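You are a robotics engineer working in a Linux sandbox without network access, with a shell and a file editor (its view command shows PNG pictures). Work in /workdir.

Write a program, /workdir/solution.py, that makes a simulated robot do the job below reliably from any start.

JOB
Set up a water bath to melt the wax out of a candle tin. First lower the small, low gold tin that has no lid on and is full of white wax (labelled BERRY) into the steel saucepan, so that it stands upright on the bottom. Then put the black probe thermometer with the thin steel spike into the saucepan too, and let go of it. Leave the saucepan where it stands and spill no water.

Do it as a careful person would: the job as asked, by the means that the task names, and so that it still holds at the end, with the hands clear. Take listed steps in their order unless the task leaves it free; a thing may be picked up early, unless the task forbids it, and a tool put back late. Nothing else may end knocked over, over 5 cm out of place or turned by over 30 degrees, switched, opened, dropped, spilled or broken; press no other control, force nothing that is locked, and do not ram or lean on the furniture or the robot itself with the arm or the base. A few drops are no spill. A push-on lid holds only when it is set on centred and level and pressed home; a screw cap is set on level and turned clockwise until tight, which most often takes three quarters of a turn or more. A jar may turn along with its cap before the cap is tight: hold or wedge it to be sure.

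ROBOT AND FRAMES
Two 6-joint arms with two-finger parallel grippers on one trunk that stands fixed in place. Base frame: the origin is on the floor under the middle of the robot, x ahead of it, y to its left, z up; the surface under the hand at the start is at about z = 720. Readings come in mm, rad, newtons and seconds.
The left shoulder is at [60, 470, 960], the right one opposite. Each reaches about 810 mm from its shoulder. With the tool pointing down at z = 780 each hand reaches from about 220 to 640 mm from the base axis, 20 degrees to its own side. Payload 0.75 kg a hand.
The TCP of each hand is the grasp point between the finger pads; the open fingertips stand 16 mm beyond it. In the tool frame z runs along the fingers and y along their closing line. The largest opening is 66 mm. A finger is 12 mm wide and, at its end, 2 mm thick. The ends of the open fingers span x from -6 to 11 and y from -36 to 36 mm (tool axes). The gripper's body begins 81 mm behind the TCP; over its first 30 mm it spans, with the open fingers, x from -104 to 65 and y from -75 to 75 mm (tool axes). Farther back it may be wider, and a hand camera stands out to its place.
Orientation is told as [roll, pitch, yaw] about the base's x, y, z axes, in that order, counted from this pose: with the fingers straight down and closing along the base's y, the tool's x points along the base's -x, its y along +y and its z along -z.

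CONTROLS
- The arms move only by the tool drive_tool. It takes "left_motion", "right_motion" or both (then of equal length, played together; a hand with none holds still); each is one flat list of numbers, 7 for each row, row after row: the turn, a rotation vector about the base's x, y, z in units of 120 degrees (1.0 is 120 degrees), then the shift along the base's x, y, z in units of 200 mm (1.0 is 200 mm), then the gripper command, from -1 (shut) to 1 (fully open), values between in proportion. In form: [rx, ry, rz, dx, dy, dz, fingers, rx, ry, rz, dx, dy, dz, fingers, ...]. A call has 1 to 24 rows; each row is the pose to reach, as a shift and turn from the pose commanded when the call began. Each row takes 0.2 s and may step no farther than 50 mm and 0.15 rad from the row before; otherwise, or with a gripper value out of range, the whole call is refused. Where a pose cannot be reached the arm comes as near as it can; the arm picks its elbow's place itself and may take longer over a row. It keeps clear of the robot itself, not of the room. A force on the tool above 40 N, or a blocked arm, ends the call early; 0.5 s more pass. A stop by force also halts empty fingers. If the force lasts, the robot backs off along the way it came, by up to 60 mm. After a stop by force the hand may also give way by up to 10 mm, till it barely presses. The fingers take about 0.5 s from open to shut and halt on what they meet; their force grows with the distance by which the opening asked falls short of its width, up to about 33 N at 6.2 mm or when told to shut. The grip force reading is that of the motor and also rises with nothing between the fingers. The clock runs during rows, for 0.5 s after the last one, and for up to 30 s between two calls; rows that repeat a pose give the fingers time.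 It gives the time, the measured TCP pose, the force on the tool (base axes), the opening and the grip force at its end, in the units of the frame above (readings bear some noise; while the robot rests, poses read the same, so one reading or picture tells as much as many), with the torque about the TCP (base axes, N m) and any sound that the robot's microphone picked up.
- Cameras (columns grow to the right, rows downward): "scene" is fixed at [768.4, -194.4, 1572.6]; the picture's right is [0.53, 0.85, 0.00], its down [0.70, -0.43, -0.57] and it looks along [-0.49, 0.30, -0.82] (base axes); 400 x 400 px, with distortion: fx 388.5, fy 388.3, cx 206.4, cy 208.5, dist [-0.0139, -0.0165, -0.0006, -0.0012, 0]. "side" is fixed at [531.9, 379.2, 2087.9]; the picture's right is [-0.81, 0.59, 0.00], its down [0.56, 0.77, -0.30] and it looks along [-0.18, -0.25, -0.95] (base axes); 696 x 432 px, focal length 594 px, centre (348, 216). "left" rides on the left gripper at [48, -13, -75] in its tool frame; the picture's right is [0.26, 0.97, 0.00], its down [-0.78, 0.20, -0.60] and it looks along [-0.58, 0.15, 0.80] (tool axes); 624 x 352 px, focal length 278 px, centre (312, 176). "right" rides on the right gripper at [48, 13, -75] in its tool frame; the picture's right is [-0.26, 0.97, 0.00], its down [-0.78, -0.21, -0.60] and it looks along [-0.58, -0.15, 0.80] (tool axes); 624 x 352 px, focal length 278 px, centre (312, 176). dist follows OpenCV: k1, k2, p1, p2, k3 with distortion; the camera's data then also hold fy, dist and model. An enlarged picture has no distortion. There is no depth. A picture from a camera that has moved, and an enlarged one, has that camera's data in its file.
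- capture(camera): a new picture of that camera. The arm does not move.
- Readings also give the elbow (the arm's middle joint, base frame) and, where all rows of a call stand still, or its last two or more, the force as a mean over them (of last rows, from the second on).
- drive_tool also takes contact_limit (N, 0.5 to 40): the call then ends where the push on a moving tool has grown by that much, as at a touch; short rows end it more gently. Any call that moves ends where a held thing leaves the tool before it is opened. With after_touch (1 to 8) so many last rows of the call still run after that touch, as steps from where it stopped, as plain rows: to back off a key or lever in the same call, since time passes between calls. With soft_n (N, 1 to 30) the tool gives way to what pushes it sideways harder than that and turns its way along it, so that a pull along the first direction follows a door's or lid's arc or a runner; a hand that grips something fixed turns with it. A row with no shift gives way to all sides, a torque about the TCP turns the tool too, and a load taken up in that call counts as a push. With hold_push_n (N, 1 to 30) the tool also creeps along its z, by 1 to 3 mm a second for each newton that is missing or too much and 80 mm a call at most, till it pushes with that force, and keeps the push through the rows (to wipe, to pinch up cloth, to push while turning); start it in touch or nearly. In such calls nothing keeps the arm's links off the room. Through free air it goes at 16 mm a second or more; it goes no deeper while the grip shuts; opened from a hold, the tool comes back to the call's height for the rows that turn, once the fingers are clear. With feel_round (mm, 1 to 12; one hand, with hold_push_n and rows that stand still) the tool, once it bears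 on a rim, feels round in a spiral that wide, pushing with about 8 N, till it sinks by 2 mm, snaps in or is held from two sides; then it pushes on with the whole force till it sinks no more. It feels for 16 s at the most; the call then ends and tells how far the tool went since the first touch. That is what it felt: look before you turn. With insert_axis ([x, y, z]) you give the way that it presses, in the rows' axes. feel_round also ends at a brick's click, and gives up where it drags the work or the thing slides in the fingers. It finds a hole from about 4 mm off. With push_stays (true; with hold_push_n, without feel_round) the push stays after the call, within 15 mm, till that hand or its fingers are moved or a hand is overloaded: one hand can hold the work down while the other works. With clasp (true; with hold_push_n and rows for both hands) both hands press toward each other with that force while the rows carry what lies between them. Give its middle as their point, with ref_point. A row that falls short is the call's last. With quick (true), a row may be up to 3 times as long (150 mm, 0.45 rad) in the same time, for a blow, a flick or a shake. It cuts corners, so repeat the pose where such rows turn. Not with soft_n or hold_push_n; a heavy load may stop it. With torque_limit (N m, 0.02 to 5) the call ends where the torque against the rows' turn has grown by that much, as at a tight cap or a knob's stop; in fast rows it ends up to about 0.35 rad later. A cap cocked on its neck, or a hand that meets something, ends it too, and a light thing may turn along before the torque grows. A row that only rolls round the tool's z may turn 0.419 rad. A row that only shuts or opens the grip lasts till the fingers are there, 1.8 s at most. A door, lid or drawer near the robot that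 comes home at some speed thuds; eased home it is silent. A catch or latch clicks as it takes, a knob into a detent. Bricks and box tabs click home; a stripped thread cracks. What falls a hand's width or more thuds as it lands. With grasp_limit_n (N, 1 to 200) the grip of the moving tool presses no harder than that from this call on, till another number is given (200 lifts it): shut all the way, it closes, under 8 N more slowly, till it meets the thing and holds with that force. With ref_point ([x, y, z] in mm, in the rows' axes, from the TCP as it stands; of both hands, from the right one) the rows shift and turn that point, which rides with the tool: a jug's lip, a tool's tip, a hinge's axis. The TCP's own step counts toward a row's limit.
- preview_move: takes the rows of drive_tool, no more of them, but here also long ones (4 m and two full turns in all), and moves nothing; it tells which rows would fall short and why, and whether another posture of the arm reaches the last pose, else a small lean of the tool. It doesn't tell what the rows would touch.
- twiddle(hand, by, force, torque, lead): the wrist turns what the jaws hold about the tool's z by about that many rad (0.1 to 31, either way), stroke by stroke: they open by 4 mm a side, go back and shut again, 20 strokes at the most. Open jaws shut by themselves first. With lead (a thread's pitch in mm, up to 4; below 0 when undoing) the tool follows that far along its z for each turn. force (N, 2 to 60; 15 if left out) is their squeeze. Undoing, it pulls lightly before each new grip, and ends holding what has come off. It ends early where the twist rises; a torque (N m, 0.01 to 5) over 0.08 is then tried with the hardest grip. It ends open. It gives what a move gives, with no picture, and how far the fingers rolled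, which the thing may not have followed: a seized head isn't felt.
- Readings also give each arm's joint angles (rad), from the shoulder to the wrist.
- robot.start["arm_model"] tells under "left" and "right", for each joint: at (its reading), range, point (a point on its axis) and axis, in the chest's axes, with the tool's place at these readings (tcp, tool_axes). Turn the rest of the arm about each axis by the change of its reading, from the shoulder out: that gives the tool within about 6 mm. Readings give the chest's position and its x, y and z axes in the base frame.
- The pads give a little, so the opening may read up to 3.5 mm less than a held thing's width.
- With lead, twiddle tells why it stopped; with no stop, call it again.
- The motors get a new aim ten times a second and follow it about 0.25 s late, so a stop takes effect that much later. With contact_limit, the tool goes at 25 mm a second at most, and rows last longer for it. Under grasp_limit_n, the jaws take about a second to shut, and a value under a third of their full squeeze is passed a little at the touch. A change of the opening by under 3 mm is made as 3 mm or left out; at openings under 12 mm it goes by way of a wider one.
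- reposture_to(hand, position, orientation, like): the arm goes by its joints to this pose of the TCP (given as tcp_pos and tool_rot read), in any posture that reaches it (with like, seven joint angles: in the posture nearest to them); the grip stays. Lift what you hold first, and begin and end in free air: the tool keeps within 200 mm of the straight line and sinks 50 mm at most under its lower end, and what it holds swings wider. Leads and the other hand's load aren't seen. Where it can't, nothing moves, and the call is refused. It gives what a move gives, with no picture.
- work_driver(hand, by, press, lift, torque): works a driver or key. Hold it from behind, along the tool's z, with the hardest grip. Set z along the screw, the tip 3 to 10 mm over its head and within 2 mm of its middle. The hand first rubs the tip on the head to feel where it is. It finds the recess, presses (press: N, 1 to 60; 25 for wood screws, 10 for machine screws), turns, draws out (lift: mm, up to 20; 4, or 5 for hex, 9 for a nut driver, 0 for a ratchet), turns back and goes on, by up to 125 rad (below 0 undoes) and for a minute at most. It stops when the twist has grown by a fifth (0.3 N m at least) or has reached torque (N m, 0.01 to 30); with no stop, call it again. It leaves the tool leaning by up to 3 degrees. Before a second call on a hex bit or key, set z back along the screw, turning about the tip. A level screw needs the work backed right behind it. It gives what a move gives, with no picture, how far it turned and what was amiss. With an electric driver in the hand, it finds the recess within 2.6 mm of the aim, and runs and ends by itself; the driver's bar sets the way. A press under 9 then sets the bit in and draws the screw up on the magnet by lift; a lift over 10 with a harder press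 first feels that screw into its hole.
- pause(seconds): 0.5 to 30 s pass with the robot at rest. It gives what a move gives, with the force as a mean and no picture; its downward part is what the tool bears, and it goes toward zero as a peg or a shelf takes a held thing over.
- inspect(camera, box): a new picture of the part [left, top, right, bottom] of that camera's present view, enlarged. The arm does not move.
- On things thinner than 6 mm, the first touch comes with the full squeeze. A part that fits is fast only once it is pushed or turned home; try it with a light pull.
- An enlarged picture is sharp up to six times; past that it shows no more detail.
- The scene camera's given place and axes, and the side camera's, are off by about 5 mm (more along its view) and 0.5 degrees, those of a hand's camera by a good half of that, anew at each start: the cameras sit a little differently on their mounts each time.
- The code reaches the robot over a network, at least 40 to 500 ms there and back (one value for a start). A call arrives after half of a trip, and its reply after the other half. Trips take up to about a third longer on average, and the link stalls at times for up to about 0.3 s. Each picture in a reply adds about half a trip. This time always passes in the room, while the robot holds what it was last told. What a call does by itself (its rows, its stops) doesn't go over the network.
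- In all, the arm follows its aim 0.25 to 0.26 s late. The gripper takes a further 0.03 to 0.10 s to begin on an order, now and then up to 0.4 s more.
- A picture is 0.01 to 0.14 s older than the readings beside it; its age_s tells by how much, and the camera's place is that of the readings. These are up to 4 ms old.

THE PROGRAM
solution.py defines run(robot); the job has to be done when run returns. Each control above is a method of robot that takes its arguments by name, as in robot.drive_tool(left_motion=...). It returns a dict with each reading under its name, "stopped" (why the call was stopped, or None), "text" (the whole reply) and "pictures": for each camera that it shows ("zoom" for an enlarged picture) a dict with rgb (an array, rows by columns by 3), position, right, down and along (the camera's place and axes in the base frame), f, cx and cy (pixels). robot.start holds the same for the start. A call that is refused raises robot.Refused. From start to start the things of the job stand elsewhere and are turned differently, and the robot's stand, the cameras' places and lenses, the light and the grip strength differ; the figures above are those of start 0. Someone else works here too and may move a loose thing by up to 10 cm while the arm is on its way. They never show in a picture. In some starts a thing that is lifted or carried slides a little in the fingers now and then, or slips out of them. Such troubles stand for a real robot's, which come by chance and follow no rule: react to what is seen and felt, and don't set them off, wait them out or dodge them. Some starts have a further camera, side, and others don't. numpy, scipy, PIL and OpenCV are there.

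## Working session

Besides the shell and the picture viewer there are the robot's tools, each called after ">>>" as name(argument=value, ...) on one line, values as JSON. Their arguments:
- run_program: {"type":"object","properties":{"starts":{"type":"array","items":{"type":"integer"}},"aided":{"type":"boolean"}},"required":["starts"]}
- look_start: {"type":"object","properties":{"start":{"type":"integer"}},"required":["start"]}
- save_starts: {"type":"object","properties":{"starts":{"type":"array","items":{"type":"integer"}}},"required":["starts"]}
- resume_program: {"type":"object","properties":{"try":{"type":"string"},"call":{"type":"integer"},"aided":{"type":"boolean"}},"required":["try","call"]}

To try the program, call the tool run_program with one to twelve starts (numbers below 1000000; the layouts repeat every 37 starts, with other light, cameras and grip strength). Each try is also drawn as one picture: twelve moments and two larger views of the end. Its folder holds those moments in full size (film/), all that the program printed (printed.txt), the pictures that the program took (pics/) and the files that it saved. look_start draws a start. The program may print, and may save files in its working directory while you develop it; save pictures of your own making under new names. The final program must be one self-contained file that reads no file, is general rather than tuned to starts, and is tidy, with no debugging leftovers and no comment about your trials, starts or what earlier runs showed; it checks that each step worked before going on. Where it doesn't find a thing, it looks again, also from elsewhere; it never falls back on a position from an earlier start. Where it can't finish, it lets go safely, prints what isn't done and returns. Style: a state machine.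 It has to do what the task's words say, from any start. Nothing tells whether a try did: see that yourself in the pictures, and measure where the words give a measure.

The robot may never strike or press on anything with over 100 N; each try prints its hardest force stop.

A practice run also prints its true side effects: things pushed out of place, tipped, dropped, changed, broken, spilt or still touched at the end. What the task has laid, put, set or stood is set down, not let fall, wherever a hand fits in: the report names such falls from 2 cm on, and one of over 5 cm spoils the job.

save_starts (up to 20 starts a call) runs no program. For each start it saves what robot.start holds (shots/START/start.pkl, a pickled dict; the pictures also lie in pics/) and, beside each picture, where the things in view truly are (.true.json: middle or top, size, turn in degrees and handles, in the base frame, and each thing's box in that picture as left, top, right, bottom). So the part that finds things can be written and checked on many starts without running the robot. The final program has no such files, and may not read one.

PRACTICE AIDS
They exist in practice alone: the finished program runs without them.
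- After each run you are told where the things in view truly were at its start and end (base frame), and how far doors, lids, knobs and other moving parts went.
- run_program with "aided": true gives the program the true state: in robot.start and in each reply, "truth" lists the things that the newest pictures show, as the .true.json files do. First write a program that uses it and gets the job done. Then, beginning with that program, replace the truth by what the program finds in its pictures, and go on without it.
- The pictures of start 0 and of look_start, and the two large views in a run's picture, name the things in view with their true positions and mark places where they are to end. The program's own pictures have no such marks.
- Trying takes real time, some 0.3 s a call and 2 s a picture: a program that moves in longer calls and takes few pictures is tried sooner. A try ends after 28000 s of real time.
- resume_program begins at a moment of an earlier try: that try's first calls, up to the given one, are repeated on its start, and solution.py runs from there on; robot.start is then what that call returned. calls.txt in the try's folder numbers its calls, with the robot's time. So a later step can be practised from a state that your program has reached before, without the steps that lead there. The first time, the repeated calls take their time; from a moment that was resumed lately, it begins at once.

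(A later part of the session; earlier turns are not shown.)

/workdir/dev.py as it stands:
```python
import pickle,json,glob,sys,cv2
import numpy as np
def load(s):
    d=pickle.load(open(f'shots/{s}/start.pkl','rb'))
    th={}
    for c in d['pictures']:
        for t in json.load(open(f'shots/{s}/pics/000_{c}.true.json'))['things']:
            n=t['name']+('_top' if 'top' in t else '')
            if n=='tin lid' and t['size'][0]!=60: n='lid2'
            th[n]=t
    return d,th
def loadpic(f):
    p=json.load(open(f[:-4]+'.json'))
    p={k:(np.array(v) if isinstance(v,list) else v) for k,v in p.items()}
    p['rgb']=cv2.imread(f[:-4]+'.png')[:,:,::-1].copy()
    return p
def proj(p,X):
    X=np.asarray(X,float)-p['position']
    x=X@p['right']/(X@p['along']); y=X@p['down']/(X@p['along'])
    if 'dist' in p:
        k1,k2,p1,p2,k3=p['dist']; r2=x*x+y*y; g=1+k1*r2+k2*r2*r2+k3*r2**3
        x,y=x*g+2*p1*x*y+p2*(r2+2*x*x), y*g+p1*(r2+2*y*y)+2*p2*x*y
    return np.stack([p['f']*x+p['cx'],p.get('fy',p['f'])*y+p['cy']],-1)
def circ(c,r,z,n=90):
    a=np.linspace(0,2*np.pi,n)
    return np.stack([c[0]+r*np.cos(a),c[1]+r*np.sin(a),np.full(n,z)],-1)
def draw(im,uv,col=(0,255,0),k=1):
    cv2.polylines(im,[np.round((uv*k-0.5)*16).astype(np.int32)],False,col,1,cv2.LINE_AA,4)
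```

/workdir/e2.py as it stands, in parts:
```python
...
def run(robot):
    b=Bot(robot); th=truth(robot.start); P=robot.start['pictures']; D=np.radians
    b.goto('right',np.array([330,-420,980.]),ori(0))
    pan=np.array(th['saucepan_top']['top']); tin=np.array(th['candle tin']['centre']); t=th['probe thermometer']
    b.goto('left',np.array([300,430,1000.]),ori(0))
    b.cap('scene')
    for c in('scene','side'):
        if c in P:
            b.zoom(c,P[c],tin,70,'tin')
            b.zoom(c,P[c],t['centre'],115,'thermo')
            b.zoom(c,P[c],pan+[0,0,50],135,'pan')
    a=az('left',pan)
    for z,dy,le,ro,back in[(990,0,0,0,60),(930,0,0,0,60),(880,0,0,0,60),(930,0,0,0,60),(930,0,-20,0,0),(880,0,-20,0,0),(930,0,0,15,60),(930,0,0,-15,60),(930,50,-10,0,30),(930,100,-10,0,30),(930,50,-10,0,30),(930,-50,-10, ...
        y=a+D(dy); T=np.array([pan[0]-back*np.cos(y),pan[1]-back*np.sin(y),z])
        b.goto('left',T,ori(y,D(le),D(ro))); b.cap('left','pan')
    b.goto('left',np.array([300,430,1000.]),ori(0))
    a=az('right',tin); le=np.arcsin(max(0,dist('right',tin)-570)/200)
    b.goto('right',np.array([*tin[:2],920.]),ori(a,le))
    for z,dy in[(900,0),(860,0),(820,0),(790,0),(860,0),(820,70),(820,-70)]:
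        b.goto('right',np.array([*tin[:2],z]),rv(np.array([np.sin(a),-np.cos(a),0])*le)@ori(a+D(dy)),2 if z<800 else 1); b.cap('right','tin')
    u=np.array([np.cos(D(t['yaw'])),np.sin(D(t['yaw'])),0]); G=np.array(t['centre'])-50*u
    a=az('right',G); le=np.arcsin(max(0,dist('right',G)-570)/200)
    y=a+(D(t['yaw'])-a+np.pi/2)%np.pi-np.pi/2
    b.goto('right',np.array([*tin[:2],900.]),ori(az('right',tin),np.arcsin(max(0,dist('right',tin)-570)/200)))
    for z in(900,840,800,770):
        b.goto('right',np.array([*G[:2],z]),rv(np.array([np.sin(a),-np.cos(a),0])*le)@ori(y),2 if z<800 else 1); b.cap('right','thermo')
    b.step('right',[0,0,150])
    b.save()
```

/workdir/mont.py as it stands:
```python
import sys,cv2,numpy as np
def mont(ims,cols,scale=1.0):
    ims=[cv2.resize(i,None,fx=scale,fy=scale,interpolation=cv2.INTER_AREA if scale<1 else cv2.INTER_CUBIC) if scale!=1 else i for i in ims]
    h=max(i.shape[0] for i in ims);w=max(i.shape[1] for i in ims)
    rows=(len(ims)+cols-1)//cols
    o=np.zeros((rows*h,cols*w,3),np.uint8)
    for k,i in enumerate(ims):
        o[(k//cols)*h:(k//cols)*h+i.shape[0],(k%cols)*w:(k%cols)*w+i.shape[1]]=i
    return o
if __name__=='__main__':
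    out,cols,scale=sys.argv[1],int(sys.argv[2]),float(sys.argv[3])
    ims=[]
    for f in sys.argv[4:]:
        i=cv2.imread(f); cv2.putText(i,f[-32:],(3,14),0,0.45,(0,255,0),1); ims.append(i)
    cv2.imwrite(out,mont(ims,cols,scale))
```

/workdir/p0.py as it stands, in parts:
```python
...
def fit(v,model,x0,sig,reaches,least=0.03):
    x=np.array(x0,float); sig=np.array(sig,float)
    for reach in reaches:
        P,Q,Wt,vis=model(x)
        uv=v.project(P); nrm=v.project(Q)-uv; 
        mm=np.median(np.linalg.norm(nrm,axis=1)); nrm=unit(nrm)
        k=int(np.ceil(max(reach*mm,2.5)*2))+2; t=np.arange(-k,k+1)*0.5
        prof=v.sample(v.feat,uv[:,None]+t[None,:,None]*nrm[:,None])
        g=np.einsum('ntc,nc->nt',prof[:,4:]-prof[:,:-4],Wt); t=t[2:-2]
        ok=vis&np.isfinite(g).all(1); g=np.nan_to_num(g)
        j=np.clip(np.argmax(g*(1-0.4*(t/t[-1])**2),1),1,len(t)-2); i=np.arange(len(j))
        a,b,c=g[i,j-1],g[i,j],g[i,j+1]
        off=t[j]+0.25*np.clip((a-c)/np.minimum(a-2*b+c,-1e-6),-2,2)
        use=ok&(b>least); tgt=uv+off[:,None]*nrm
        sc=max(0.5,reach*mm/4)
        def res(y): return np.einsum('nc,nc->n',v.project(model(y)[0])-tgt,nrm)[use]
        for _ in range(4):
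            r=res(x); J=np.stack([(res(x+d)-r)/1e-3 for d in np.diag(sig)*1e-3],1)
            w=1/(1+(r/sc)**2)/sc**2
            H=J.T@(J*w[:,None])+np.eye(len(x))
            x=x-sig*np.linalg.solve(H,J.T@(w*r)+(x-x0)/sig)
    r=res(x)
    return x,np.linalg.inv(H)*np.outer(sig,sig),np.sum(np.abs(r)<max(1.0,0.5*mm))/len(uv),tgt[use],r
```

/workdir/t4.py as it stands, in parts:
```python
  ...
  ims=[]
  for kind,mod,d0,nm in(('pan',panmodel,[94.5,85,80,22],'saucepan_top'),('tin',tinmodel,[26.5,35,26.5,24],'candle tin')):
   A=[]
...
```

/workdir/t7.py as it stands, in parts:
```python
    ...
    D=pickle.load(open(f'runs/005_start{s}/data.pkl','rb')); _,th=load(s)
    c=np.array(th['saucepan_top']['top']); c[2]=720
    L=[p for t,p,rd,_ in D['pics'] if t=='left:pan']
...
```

View /workdir/v/a.png

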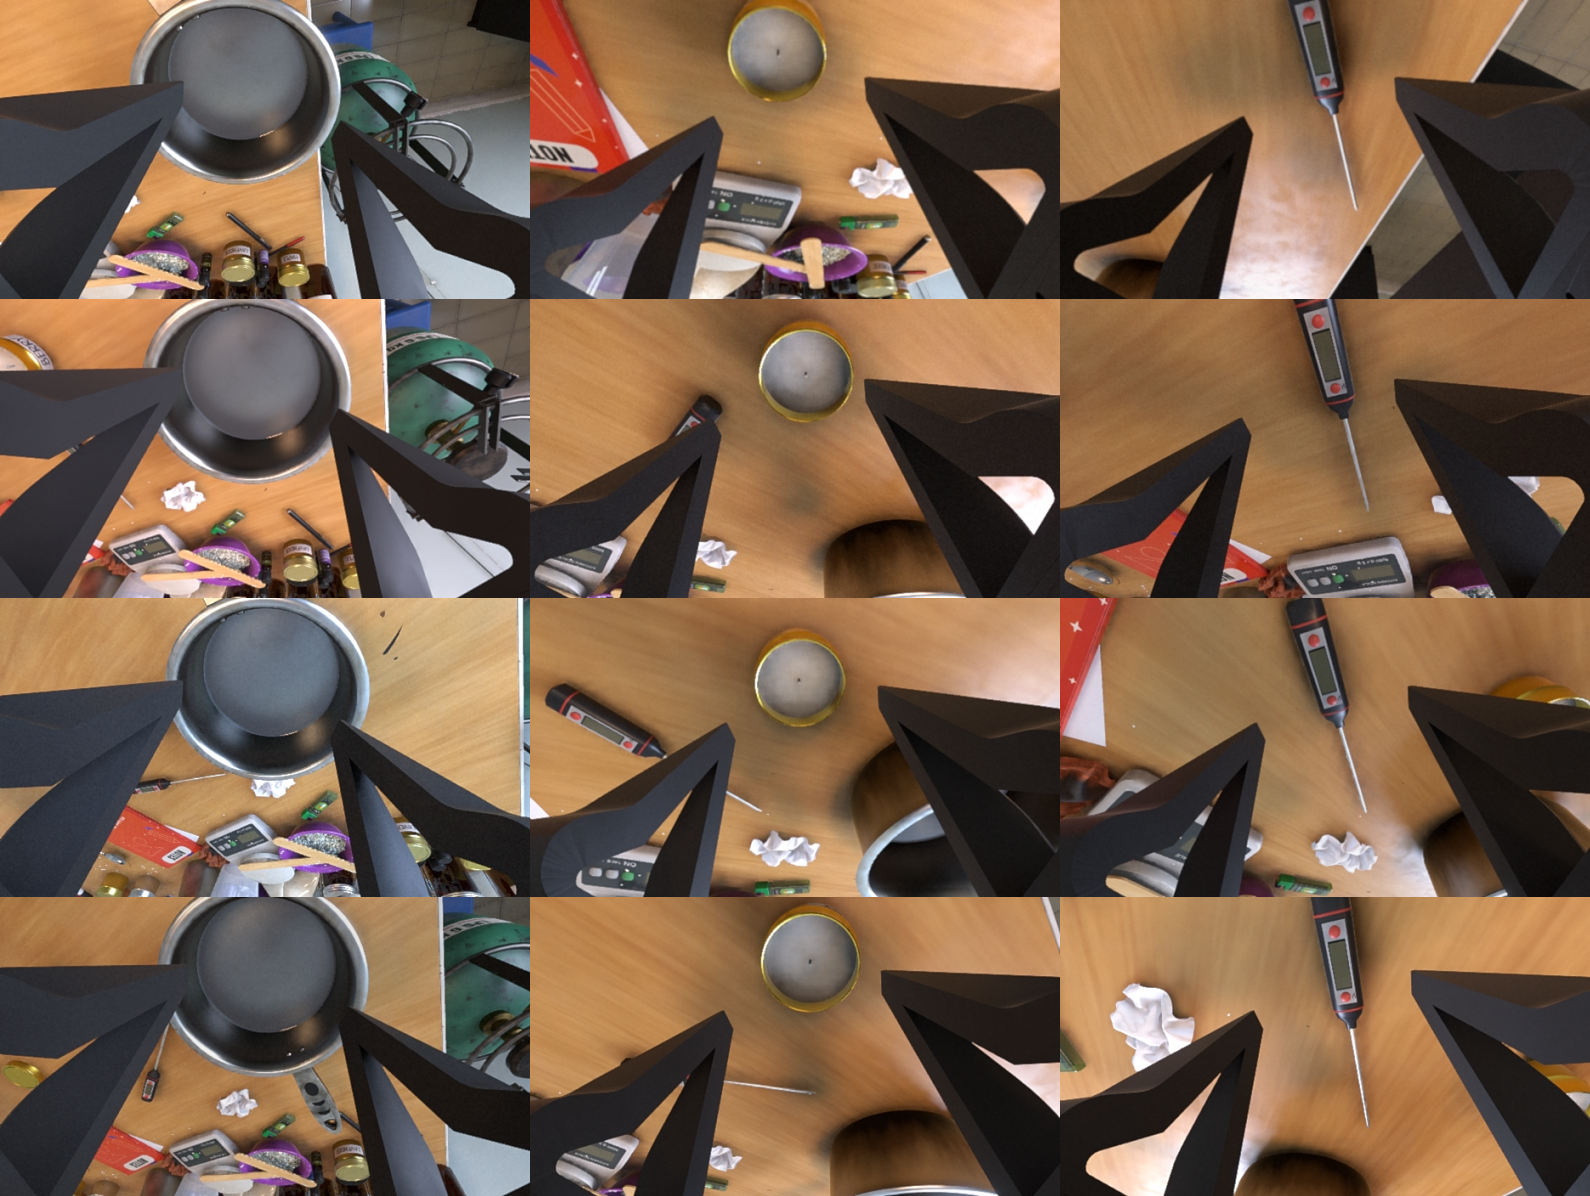

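View /workdir/v/b.png

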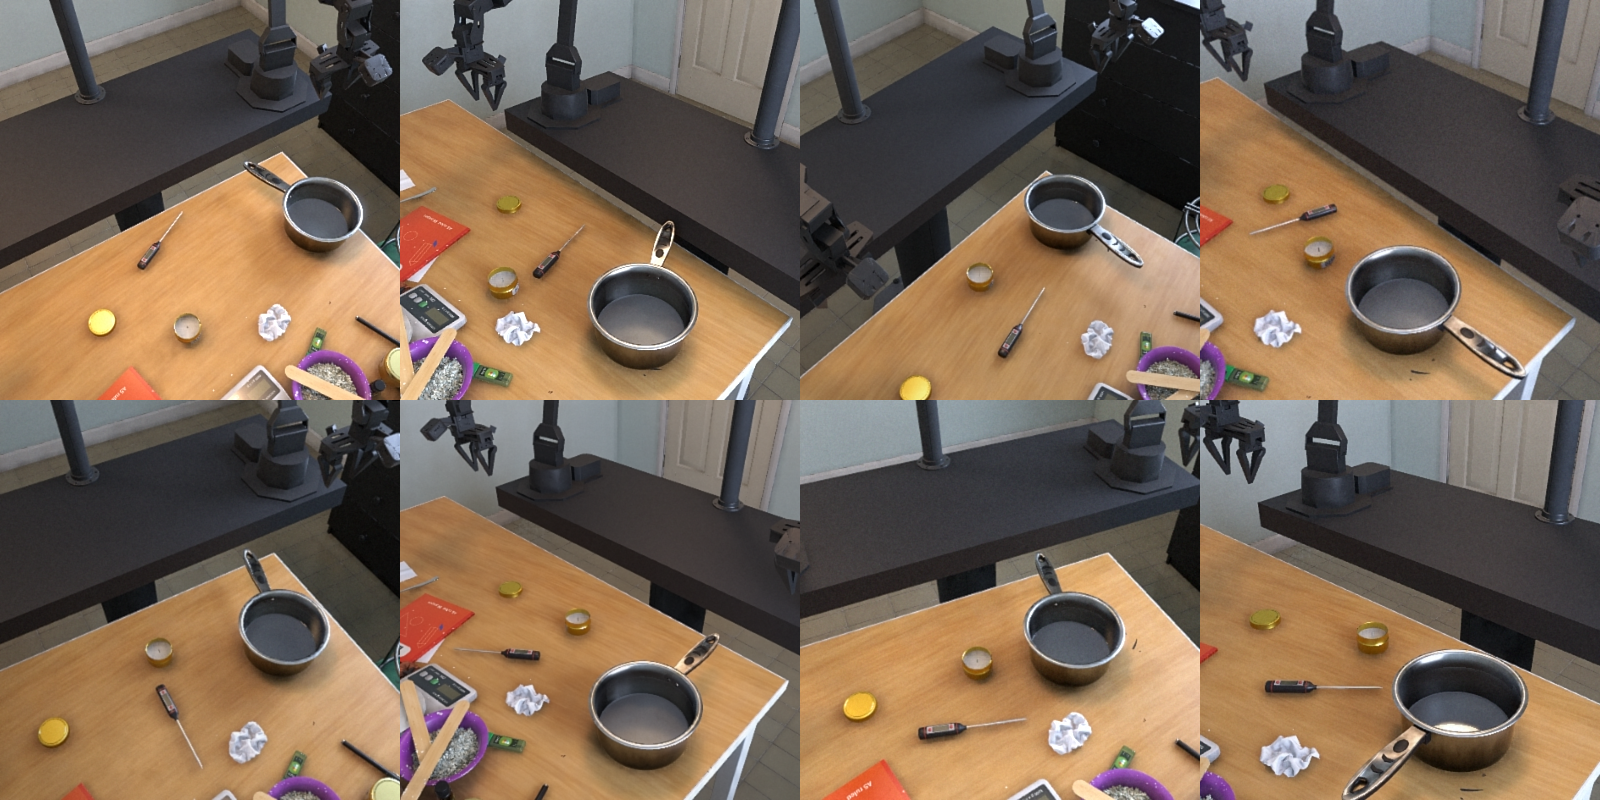

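```bash
cd /workdir && python3 -c "
from dev import *
from mont import mont
ims=[]
for s in (0,2,7,15,24,26):
    d,th=load(s); p=d['pictures']['scene']
    im=cv2.resize(p['rgb'][:,:,::-1],None,fx=1.3,fy=1.3)
    im=np.clip(im*1.8,0,255).astype(np.uint8)
    ys=np.linspace(-600,600,30)
    for x,z,c in((190,833,(0,255,0)),(190,793,(0,0,255))):
        draw(im,proj(p,np.c_[np.full(30,x),ys,np.full(30,z)]),c,1.3)
    ims.append(im[:400])
cv2.imwrite('v/a.png',mont(ims,3))
"
```

```text
(no output)
```

View /workdir/v/a.png

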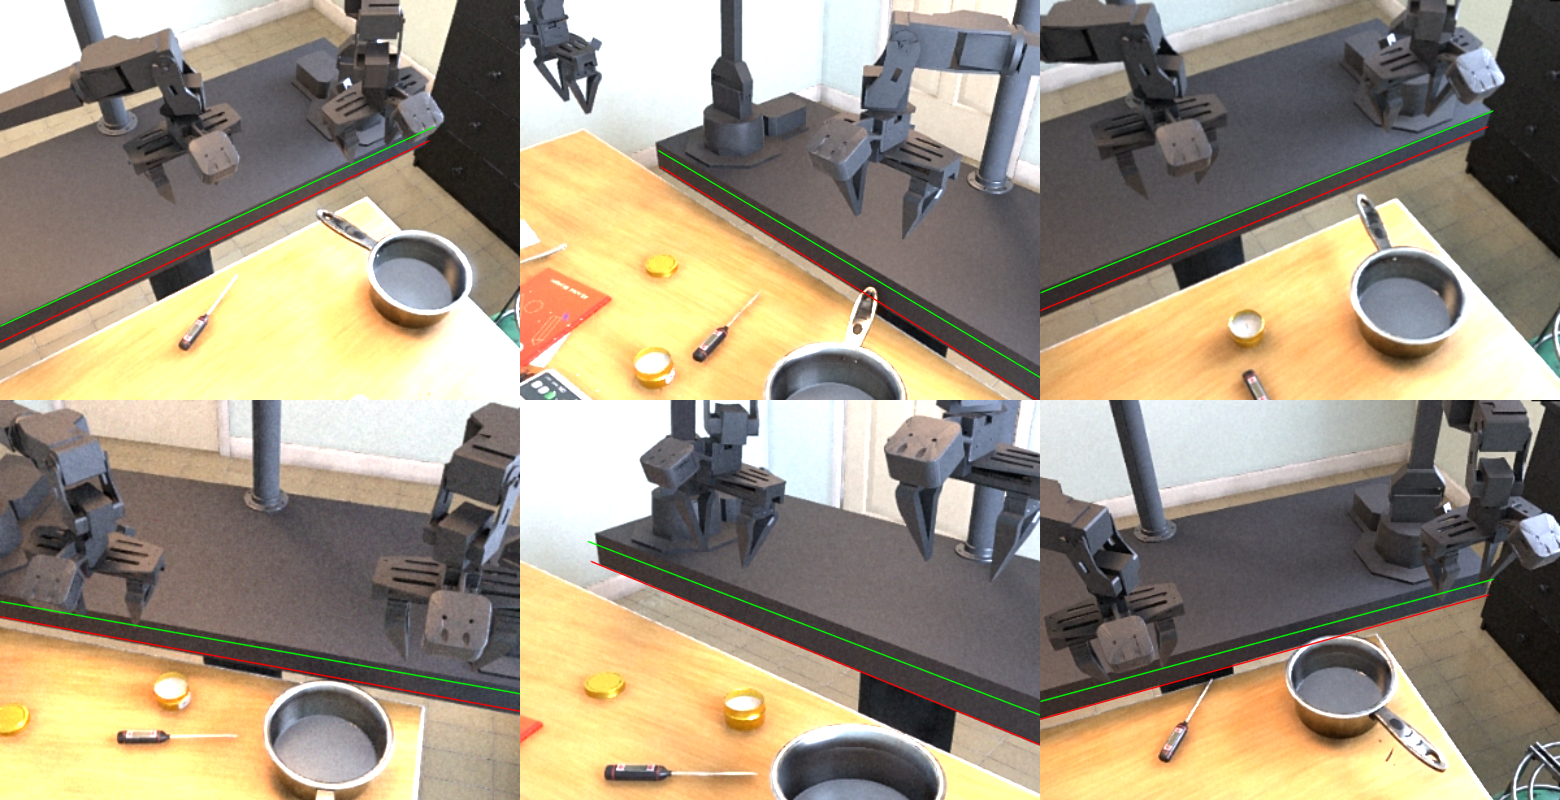

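```bash
mkdir -p /workdir/src && cd /workdir && cat > src/a_base.py <<'EOF'
"""Water bath: stand the open candle tin in the saucepan, then lay the thermometer in beside it.

The fixed cameras find the things roughly; each hand then steers by its own camera.
A thing that no single arm can take to the pan is passed on by way of a free place on the table.
Lengths are in mm, angles in rad.
"""
from dataclasses import dataclass

import cv2
import numpy as np
from scipy.spatial.transform import Rotation

TABLE = 720.0
UP = np.array([0.0, 0.0, 1.0])
TOOL_DOWN = np.diag([-1.0, 1.0, -1.0])
DEG = np.pi / 180

FULL_OPENING = 66.0
FINGERTIP = 16.8                 # beyond the TCP
PAD = 3.0                        # the pads' middle, along the tool's x

PAN_OUTER, PAN_INNER, PAN_RIM, PAN_FLOOR = 96.3, 83.0, 87.0, 6.0
HANDLE_END = 241.0
TIN_RADIUS, TIN_HEIGHT = 29.0, 35.0
PROBE_LENGTH, PROBE_BODY, PROBE_AXIS = 193.0, 84.0, 8.5
PROBE_GRIP = 44.0                # from its rear end: between the two buttons


def unit(v):
    return v / np.linalg.norm(v, axis=-1, keepdims=True)


def turn(vector):
    return Rotation.from_rotvec(vector).as_matrix()


def turn_of(axes):
    return Rotation.from_matrix(axes).as_rotvec()


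def yawed(angle):
    return turn(np.multiply.outer(angle, UP))


def bearing(v):
    return np.arctan2(v[..., 1], v[..., 0])


def wrap(angle):
    return (angle + np.pi) % (2 * np.pi) - np.pi


def circle(radius, height, count):
    a = np.arange(count) * 2 * np.pi / count
    return np.stack([radius * np.cos(a), radius * np.sin(a), np.full(count, float(height))], -1)


def segment_distance(points, a, b):
    t = np.clip((points - a) @ (b - a) / ((b - a) @ (b - a)), 0, 1)
    return np.linalg.norm(points - a - t[..., None] * (b - a), axis=-1)


@dataclass
class Pose:
    """A frame. A thing's frame lies in the middle of its underside (the thermometer's under its
    grip), with x along the spike or the pan's handle."""
    at: np.ndarray
    axes: np.ndarray

    def __matmul__(self, other):
        return Pose(self.points(other.at), self.axes @ other.axes)

    def inverse(self):
        return Pose(-self.at @ self.axes, self.axes.T)

    def points(self, local):
        return self.at + np.asarray(local, float) @ self.axes.T

    def local(self, points):
        return (points - self.at) @ self.axes

    def shifted(self, by):
        return Pose(self.at + by, self.axes)

    @property
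    def yaw(self):
        return float(bearing(self.axes[:, 0]))

    def level(self):
        return Pose(self.at, yawed(self.yaw))


EOF
cat > src/b_vision.py <<'EOF'
# ---------------------------------------------------------------- pictures

LIGHT, PALE, GOLD = np.eye(3)


class View:
    """A picture and its camera. Its channels tell how much lighter, paler and more golden
    (below zero: redder) than the wooden top each pixel is; hidden pixels are NaN."""

    def __init__(self, picture, camera=None, hidden=()):
        self.camera = camera or Pose(np.array(picture["position"], float), np.array(
            [picture["right"], picture["down"], picture["along"]], float).T)
        self.focal = np.array([picture["f"], picture.get("fy", picture["f"])], float)
        self.centre = np.array([picture["cx"], picture["cy"]], float) - 0.5
        self.dist = picture.get("dist")
        log = np.log(cv2.GaussianBlur(np.asarray(picture["rgb"], np.float32), (0, 0), 0.7) + 20)
        pale = log[..., 2] - log[..., 0]
        self.channels = np.dstack([log.mean(2), pale, log[..., 1] - log[..., 0] - 0.47 * pale])
        warm = pale < min(-0.3, np.percentile(pale, 5) + 0.05)
        self.channels -= np.median(self.channels[warm], axis=0)
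        for solid in hidden:
            self.hide(solid)

    def project(self, points):
        q = self.camera.local(points)
        xy = q[..., :2] / np.maximum(q[..., 2:], 1.0)
        if self.dist is not None:
            k1, k2, p1, p2, k3 = self.dist
            x, y = xy[..., 0], xy[..., 1]
            r2 = np.minimum(x * x + y * y, 1.0)
            gain = 1 + r2 * (k1 + r2 * (k2 + r2 * k3))
            xy = np.stack([x * gain + 2 * p1 * x * y + p2 * (r2 + 2 * x * x),
                           y * gain + p1 * (r2 + 2 * y * y) + 2 * p2 * x * y], -1)
        return xy * self.focal + self.centre

    def hide(self, solid):
        hull = cv2.convexHull(np.round(np.clip(self.project(solid), -9999, 9999)).astype(np.int32))
        mask = cv2.fillConvexPoly(np.zeros(self.channels.shape[:2], np.uint8), hull, 1)
        self.channels[mask > 0] = np.nan

    def sample(self, pixels):
        pixels = np.clip(pixels, -9, 9999).astype(np.float32)
        return cv2.remap(self.channels, pixels[..., 0], pixels[..., 1], cv2.INTER_LINEAR,
                         borderValue=(np.nan,) * 4)

    def from_above(self, middle, half, step):
        """The picture laid on the level plane through middle: the points and their channels."""
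        points = np.pad(square_grid(half, step), ((0, 0), (0, 0), (0, 1))) + middle
        return points, self.sample(self.project(points))


def square_grid(half, step):
    ticks = np.arange(-int(half / step), int(half / step) + 1) * float(step)
    return np.stack(np.meshgrid(ticks, ticks, indexing="ij"), -1)


def ramp(values, low, high):
    """-1 at low, +1 at high, and 0 where nothing is seen."""
    return np.nan_to_num(np.clip(2 * (values - low) / (high - low) - 1, -1, 1)).astype(np.float32)


def foreign(channels):
    """+1 where a pixel is not bare wood, -1 where it is."""
    return np.maximum(ramp(channels @ PALE, 0.12, 0.4), ramp(-channels @ LIGHT, 0.35, 0.8))


def area_mean(image, inside):
    return cv2.filter2D(image, -1, (inside / inside.sum()).astype(np.float32), borderType=cv2.BORDER_CONSTANT)


def peaks(score, count, apart):
    score = score.copy()
    for _ in range(count):
        i, j = np.unravel_index(np.argmax(score), score.shape)
        yield i, j
        score[max(i - apart, 0):i + apart, max(j - apart, 0):j + apart] = -9


def edge_group(points, inward, channel, width=1.0):
    """Points of an edge, across which the channel rises going inward, over at least width."""
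    return np.hstack([points, np.broadcast_to(inward, points.shape),
                      np.tile(np.append(channel, width), (len(points), 1))])


def round_edge(radius, height, channel, width=1.0, count=60):
    return edge_group(circle(radius, height, count), -circle(1.0, 0, count), channel, width)


def crossing_radius(eye, points, height):
    """How far from a thing's axis the lines of sight to these points cross that height."""
    t = (height - eye[2]) / (points[:, 2] - eye[2])
    return np.linalg.norm((eye + t[:, None] * (points[:, :3] - eye))[:, :2], axis=1)


def find_steps(view, pixels, normals, channel, reach, width):
    """The strongest rise of each edge's channel along its normal: offset in pixels and height."""
    span = int(np.ceil(2 * max(reach, 2.0)))
    half = np.clip(np.round(2 * width), 3, 16).astype(int)[:, None]
    pad = span + half.max()
    offsets = np.arange(-pad, pad + 1) * 0.5
    profile = view.sample(pixels[:, None] + offsets[None, :, None] * normals[:, None])
    profile[..., 1] = np.minimum(profile[..., 1], 0.6)
    profile = np.einsum("ntc,nc->nt", profile, channel)
    sums, gaps = np.cumsum(np.nan_to_num(profile), 1), np.cumsum(np.isnan(profile), 1)
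    rows, at = np.arange(len(pixels))[:, None], np.arange(pad - span, pad + span + 1)[None]
    before = np.maximum(at - half - 1, 0)
    rise = (sums[rows, at + half] - sums[rows, at] - sums[rows, at - 1] + sums[rows, before]) / half
    rise[gaps[rows, at + half] > gaps[rows, before]] = np.nan
    seen = np.isfinite(rise[:, span - 2:span + 3]).all(1)
    rise = np.nan_to_num(rise)
    best = np.clip(np.argmax(rise * (1 - 0.4 * np.linspace(-1, 1, 2 * span + 1) ** 2), 1), 1, 2 * span - 1)
    a, b, c = (rise[rows[:, 0], best + k] for k in (-1, 0, 1))
    return 0.5 * (best - span + np.clip(0.5 * (a - c) / np.minimum(a - 2 * b + c, -1e-6), -1, 1)), b, seen


@dataclass
class Fit:
    pose: Pose
    support: float               # the share of the edges in view that were found
    seen: float                  # the share of the edges that were in view


def fit_edges(view, edges, start, spread, reaches):
    """Move a model from start till its edges lie on the picture's. spread is how far its place
    and its turn about the base's axes may be off, reaches how far each round searches."""
    def posed(x):
        return Pose(start.at + x[:3] * spread[:3], turn(x[3:] * spread[3:]) @ start.axes)

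    def misses(x):
        return np.sum((view.project(posed(x).points(points)) - pixels) * normals, 1) - offsets

    spread, x = np.asarray(spread, float), np.zeros(6)
    for reach in reaches:
        pose = posed(x)
        model = edges(pose.local(view.camera.at))
        points = model[:, :3]
        pixels = view.project(pose.points(points))
        normals = unit(view.project(pose.points(points + 0.1 * model[:, 3:6])) - pixels)
        scale = view.focal[0] / np.median(view.camera.local(pose.points(points))[:, 2].clip(20))
        offsets, rise, seen = find_steps(view, pixels, normals, model[:, 6:9], reach * scale, model[:, 9] * scale)
        strength = np.clip((rise - 0.03) / 0.05, 0, 1) * seen
        noise = max(0.7, 0.15 * scale, reach * scale / 4)
        for _ in range(4):
            miss = misses(x)
            slope = np.stack([(misses(x + d) - miss) / 1e-3 for d in np.eye(6) * 1e-3], 1)
            weight = strength / (noise ** 2 + miss ** 2)
            x = x - np.linalg.solve(slope.T @ (slope * weight[:, None]) + np.eye(6), slope.T @ (weight * miss) + x)
    found = strength * (np.abs(misses(x)) < max(1.2, 0.5 * scale * reaches[-1]))
    return Fit(posed(x), found.sum() / max(seen.sum(), 1), seen.mean())


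class Pan:
    name, size, reaches, least_support = "saucepan", 130.0, (14, 10, 6, 4, 3), 0.45

    @staticmethod
    def candidates(view, near, half, count):
        points, channels = view.from_above(near + (PAN_RIM - 2) * UP, half + 110, 3)
        steel, r = ramp(channels @ PALE, 0.15, 0.45), np.linalg.norm(square_grid(112, 3), axis=-1)
        score = (area_mean(steel, r < 90) + area_mean(steel, (r > 80) & (r < 94))
                 - 2 * area_mean(steel, (r > 99) & (r < 112)))
        return [Pose(points[k] - (PAN_RIM - 2) * UP, np.eye(3)) for k in peaks(score, count, 20)]

    @staticmethod
    def edges(eye):
        water = round_edge(82.0, 15.0, 0.5 * LIGHT, 2.0)
        return np.vstack([round_edge(PAN_OUTER, PAN_RIM - 2, PALE, 3.0, 120),
                          water[crossing_radius(eye, water, PAN_RIM) < 80]])

    @staticmethod
    def with_handle(view, pose):
        """The pose turned to the handle: a narrow strip off the rim that is unlike the wood beside it."""
        angles = np.arange(180) * 2 * DEG
        strip = np.array([[[r, y, 75.0 + 0.06 * (r - 100)] for r in range(106, 235, 4)]
                          for y in (-34, -27, -7, 0, 7, 27, 34)], float)
        points = pose.at + np.einsum("aij,yrj->ayri", yawed(angles), strip)
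        channels = view.sample(view.project(points.reshape(180, -1, 3))).reshape(points.shape)
        unlike = np.nan_to_num(np.minimum(np.abs(channels @ LIGHT) + np.abs(channels @ PALE), 0.7), nan=0.3)
        rough = np.nan_to_num(np.minimum(np.abs(np.diff(channels[:, 2:5] @ LIGHT, axis=2)), 0.3))
        score = unlike[:, 2:5].mean((1, 2)) - 0.7 * unlike[:, [0, 1, 5, 6]].mean((1, 2)) + 3 * rough.mean((1, 2))
        return Pose(pose.at, yawed(angles[np.argmax(score)]))


class Tin:
    name, size, reaches, least_support = "candle tin", 65.0, (5, 3, 2, 1.5, 1.2), 0.5

    @staticmethod
    def candidates(view, near, half, count):
        points, channels = view.from_above(near + 30 * UP, half + 36, 1.5)
        wax = np.minimum(ramp(channels @ PALE, 0.1, 0.4), ramp(channels @ LIGHT, -0.9, -0.5))
        metal = np.maximum(ramp(channels @ GOLD, 0.0, 0.1), ramp(-channels @ PALE, -0.2, 0.2))
        r = np.linalg.norm(square_grid(36, 1.5), axis=-1)
        score = area_mean(wax, r < 20) + area_mean(metal, (r > 26) & (r < 31))
        return [Pose(points[k] - 30 * UP, np.eye(3)) for k in peaks(score, count, 20)]

    @staticmethod
    def edges(eye):
        wax, lip = round_edge(27.6, 24.0, PALE), round_edge(27.2, TIN_HEIGHT, PALE)
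        return np.vstack([round_edge(28.2, 34.5, 1.5 * GOLD, 0.7),
                          wax[crossing_radius(eye, wax, TIN_HEIGHT) < 26.5],
                          lip[crossing_radius(eye, lip, 24.0) < 26.5]])


class Probe:
    name, size, reaches, least_support = "thermometer", 135.0, (5, 3, 2, 1.5, 1.2), 0.45
    REAR = np.array([-PROBE_GRIP, 0, PROBE_AXIS])
    TIP = np.array([PROBE_LENGTH - PROBE_GRIP, 0, PROBE_AXIS])

    @staticmethod
    def candidates(view, near, half, count):
        points, channels = view.from_above(near + 10 * UP, half + 110, 2)
        body = foreign(channels) + 0.5 * ramp(-channels @ LIGHT, 0.1, 0.7)
        red = np.nan_to_num(np.clip(-channels @ GOLD, 0, 0.3)).astype(np.float32)
        steel = np.nan_to_num(np.clip(channels @ PALE, 0, 0.6)).astype(np.float32)
        grid, angles, scores = square_grid(130, 2), np.arange(72) * 5 * DEG, []
        for angle in angles:
            s = grid @ [np.cos(angle), np.sin(angle)] + PROBE_GRIP
            w = np.abs(grid @ [-np.sin(angle), np.cos(angle)])
            core, along = (s > 2) & (s < 76) & (w < 8), (s > 92) & (s < 165)
            around = (s > -10) & (s < 96) & (w < 21) & ((w > 14) | (s < -4) | ((s > 82) & (w > 7)))
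            spike, beside = along & (w < 3.5), along & (w > 5) & (w < 11)
            scores.append(area_mean(body, core) - area_mean(body, around) + 5 * area_mean(red, core)
                          + 4 * (area_mean(steel, spike) - area_mean(steel, beside)))
        best = np.argmax(scores, 0)
        return [Pose(points[k] - 10 * UP, yawed(angles[best[k]])) for k in peaks(np.max(scores, 0), count, 25)]

    @staticmethod
    def edges(eye):
        ahead = np.array([1.0, 0, 0])
        side = unit(np.cross(ahead, eye - PROBE_AXIS * UP))
        groups = []
        for sign in (1, -1):
            flank = sign * np.array([0, 10.5 ** 2 * side[1], 8.5 ** 2 * side[2]]) / np.hypot(10.5 * side[1], 8.5 * side[2])
            along = Probe.REAR + np.linspace(5, 68, 16)[:, None] * ahead
            groups.append(edge_group(along + flank, -sign * side, 0.5 * (PALE - LIGHT), 1.5))
            along = Probe.REAR + np.linspace(92, 188, 16)[:, None] * ahead
            groups.append(edge_group(along + 1.7 * sign * side, -sign * side, PALE))
            for ring in (11.5, 68.5):
                arc = [[ring + sign * 0.9, y, 8.5 * np.sqrt(1 - (y / 10.5) ** 2)] for y in (-5, -2.5, 0, 2.5, 5)]
                groups.append(edge_group(Probe.REAR + arc, -sign * ahead, -GOLD, 0.7))
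        for button in (20.5, 58.0):
            group = round_edge(3.0, 9.0, -GOLD, 1.0, 8)
            group[:, :3] += Probe.REAR + button * ahead
            groups.append(group)
        return np.vstack(groups)


def locate(view, thing, near, half, spread, count=3):
    """The best fit of a thing that stands within about half of near, or None."""
    fits = [fit_edges(view, thing.edges, start, spread, thing.reaches)
            for start in thing.candidates(view, near, half, count)]
    fits = [f for f in fits if f.seen > 0.25 and f.support > thing.least_support]
    return max(fits, key=lambda f: f.support * np.sqrt(f.seen), default=None)


CAMERA_MOUNT = {"left": (48.25, -12.75, -74.8), "right": (48.25, 12.9, -74.25)}


def finger_solids(opening):
    """Corners of the two fingers in the tool frame, with a little to spare."""
    corners = np.array([[10, -0.3, 17.6], [-2.6, -0.3, 17.6], [8.5, 5, 17], [22.2, 32, -50],
                        [-27, 6.2, -50], [-27, 32, -50], [22.2, 6.2, -50], [-2.6, 5, 17]])
    return [(corners + [0, opening / 2, 0]) * [1, sign, 1] for sign in (1, -1)]


def finger_edges(opening):
    groups = []
    for sign in (1, -1):
        for a, b, inward, count in (((7.71, 4.37, 16), (13.51, 16.04, -12), (-1, 0, 0), 14),
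                                    ((9.3, 0.31, 16.71), (-1.85, 0.31, 16.91), (0, 0, -1), 6),
                                    ((-1.85, 0.31, 16.91), (-20.62, 5.49, -35), (1, 0, 0), 14)):
            line = np.linspace(a, b, 100)[np.linspace(12, 88, count).astype(int)] + [0, opening / 2, 0]
            groups.append(np.hstack([line, np.tile(unit(np.subtract(b, a)), (count, 1)), np.tile(inward, (count, 1))])
                          * np.tile([1, sign, 1], 3))
    return np.vstack(groups)


def true_mount(picture, nominal, opening):
    """Where a hand's camera sits in the tool frame, from the outline of the fingers in its picture."""
    view, model = View(picture, nominal), finger_edges(opening)

    def edges(eye):
        normal = unit(np.cross(model[:, 3:6], model[:, :3] - eye))
        normal *= np.sign(np.sum(normal * model[:, 6:], 1))[:, None]
        return edge_group(model[:, :3], normal, 0.3 * (PALE - LIGHT), 0.4)

    about_camera = Pose(nominal.at, np.eye(3))
    fit = fit_edges(view, lambda eye: edges(eye + nominal.at) - np.pad(nominal.at, (0, 7)), about_camera,
                    [2.5, 2.5, 2.5] + [0.2 * DEG] * 3, (7, 5, 3, 2, 1, 0.7))
    return about_camera @ fit.pose.inverse() @ nominal if fit.support > 0.5 else None


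EOF
cat > devlib.py <<'EOF'
import pickle,glob,cv2,numpy as np,time
from dev import load,loadpic
from mont import mont
np.set_printoptions(precision=1,suppress=True,linewidth=170)
src=''.join(open(f).read() for f in sorted(glob.glob('/workdir/src/[a-y]_*.py')))
exec(compile(src,'src','exec'))
def overlay(pic,view,thing,pose,col=(0,255,0),im=None):
    im=np.ascontiguousarray(pic['rgb'][:,:,::-1]).copy() if im is None else im
    m=thing.edges(pose.local(view.camera.at))
    for u in view.project(pose.points(m[:,:3])):
        if np.all(np.abs(u)<5000): cv2.circle(im,tuple(np.round(u*16).astype(int)),12,col,-1,cv2.LINE_AA,4)
    return im
def truepose(th,thing):
    if thing is Pan: t=th['saucepan_top']; return Pose(np.array([*t['top'][:2],720.]),yawed(t['yaw']*DEG))
    if thing is Tin: t=th['candle tin']; return Pose(np.array([*t['centre'][:2],720.]),np.eye(3))
    t=th['probe thermometer']; R=yawed(t['yaw']*DEG); return Pose(np.array([*t['centre'][:2],720.])-R[:,0]*(96.5-PROBE_GRIP),R)
def tdict(L):
    th={}
    for t in L:
        n=t['name']+('_top' if 'top' in t else '')
        th[n]=t
    return th
EOF
cat > u1.py <<'EOF'
from devlib import *
# coarse candidates in the scene pictures
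for s in range(27):
    d,th=load(s); v=View(d['pictures']['scene']); out=[]
    for thing in (Pan,Tin,Probe):
        t0=time.time(); C=thing.candidates(v,np.array([420,0,720.]),340,4); T=truepose(th,thing)
        e=[np.linalg.norm((c.at-T.at)[:2]) for c in C]; k=int(np.argmin(e))
        c=C[k]
        if thing is Pan: c=Pan.with_handle(v,c)
        out.append('%s rank %d err %4.1f yaw %4.0f (%.1fs)'%(thing.name[:4],k,e[k],wrap(c.yaw-T.yaw)/DEG,time.time()-t0))
    print(s,' | '.join(out))
EOF
python3 u1.py
```

```text
0 sauc rank 0 err  1.4 yaw    1 (0.0s) | cand rank 0 err  5.7 yaw    0 (0.1s) | ther rank 0 err 12.6 yaw    2 (2.1s)
1 sauc rank 0 err  9.1 yaw    0 (0.0s) | cand rank 0 err 11.0 yaw    0 (0.0s) | ther rank 0 err 14.3 yaw   -1 (2.0s)
2 sauc rank 0 err 11.0 yaw    0 (0.0s) | cand rank 0 err 15.1 yaw    0 (0.0s) | ther rank 0 err 12.7 yaw    4 (2.0s)
3 sauc rank 0 err  7.2 yaw   -1 (0.0s) | cand rank 1 err  7.6 yaw    0 (0.0s) | ther rank 0 err  6.1 yaw   -2 (2.0s)
4 sauc rank 0 err  6.3 yaw    1 (0.0s) | cand rank 0 err  2.1 yaw    0 (0.0s) | ther rank 0 err  0.5 yaw   -1 (2.1s)
5 sauc rank 0 err  5.0 yaw    0 (0.0s) | cand rank 0 err  6.1 yaw    0 (0.0s) | ther rank 0 err 11.2 yaw   -3 (2.1s)
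6 sauc rank 0 err  9.8 yaw   -1 (0.0s) | cand rank 0 err 11.4 yaw    0 (0.0s) | ther rank 0 err  8.5 yaw   -1 (2.2s)
7 sauc rank 0 err  8.1 yaw    1 (0.0s) | cand rank 0 err  9.2 yaw    0 (0.0s) | ther rank 0 err  5.6 yaw    1 (2.1s)
8 sauc rank 0 err  8.5 yaw   -2 (0.0s) | cand rank 0 err  4.3 yaw    0 (0.0s) | ther rank 0 err  4.1 yaw   -1 (2.1s)
9 sauc rank 0 err  2.2 yaw   -1 (0.0s) | cand rank 0 err  6.5 yaw    0 (0.0s) | ther rank 0 err  5.8 yaw   -2 (2.1s)
10 sauc rank 0 err 15.0 yaw   -2 (0.0s) | cand rank 0 err 13.5 yaw    0 (0.0s) | ther rank 0 err 14.8 yaw    1 (2.1s)
11 sauc rank 0 err  3.6 yaw    0 (0.0s) | cand rank 0 err  3.5 yaw    0 (0.0s) | ther rank 0 err  3.9 yaw    2 (2.1s)
12 sauc rank 0 err 11.2 yaw   -0 (0.0s) | cand rank 0 err 17.7 yaw    0 (0.0s) | ther rank 1 err 10.1 yaw   -2 (2.0s)
13 sauc rank 0 err  9.2 yaw   -1 (0.0s) | cand rank 0 err  7.5 yaw    0 (0.0s) | ther rank 0 err 11.1 yaw    2 (2.0s)
14 sauc rank 0 err 10.6 yaw   -1 (0.0s) | cand rank 0 err  9.4 yaw    0 (0.0s) | ther rank 0 err  8.9 yaw    0 (2.1s)
15 sauc rank 0 err  7.1 yaw   -2 (0.0s) | cand rank 0 err  8.1 yaw    0 (0.0s) | ther rank 0 err  6.4 yaw    0 (2.1s)
16 sauc rank 0 err  8.2 yaw    1 (0.0s) | cand rank 0 err  7.0 yaw    0 (0.0s) | ther rank 0 err  9.9 yaw    1 (2.1s)
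17 sauc rank 0 err  3.2 yaw   -2 (0.0s) | cand rank 0 err  3.0 yaw    0 (0.0s) | ther rank 0 err  5.5 yaw    1 (2.1s)
18 sauc rank 0 err  7.6 yaw   -1 (0.0s) | cand rank 0 err 11.2 yaw    0 (0.0s) | ther rank 0 err 11.0 yaw    6 (2.1s)
19 sauc rank 0 err  8.1 yaw   -2 (0.0s) | cand rank 2 err  6.8 yaw    0 (0.0s) | ther rank 0 err  4.3 yaw   -1 (2.1s)
20 sauc rank 0 err 11.0 yaw    1 (0.0s) | cand rank 0 err 12.7 yaw    0 (0.0s) | ther rank 0 err 12.2 yaw   -1 (2.1s)
21 sauc rank 0 err  6.1 yaw    0 (0.0s) | cand rank 0 err  5.7 yaw    0 (0.0s) | ther rank 0 err  8.2 yaw    1 (2.1s)
22 sauc rank 0 err  8.5 yaw   -1 (0.0s) | cand rank 0 err  7.3 yaw    0 (0.0s) | ther rank 0 err  4.7 yaw    0 (2.2s)
23 sauc rank 0 err  8.5 yaw    0 (0.0s) | cand rank 0 err  9.9 yaw    0 (0.1s) | ther rank 0 err 10.9 yaw    0 (2.2s)
24 sauc rank 0 err 12.2 yaw   -1 (0.0s) | cand rank 0 err 14.5 yaw    0 (0.1s) | ther rank 0 err 10.5 yaw    1 (2.3s)
25 sauc rank 0 err  4.5 yaw   -2 (0.0s) | cand rank 0 err  2.1 yaw    0 (0.0s) | ther rank 0 err  3.0 yaw   -4 (2.3s)
26 sauc rank 0 err  8.2 yaw    1 (0.0s) | cand rank 0 err  8.3 yaw    0 (0.1s) | ther rank 0 err  7.8 yaw    0 (2.3s)
```

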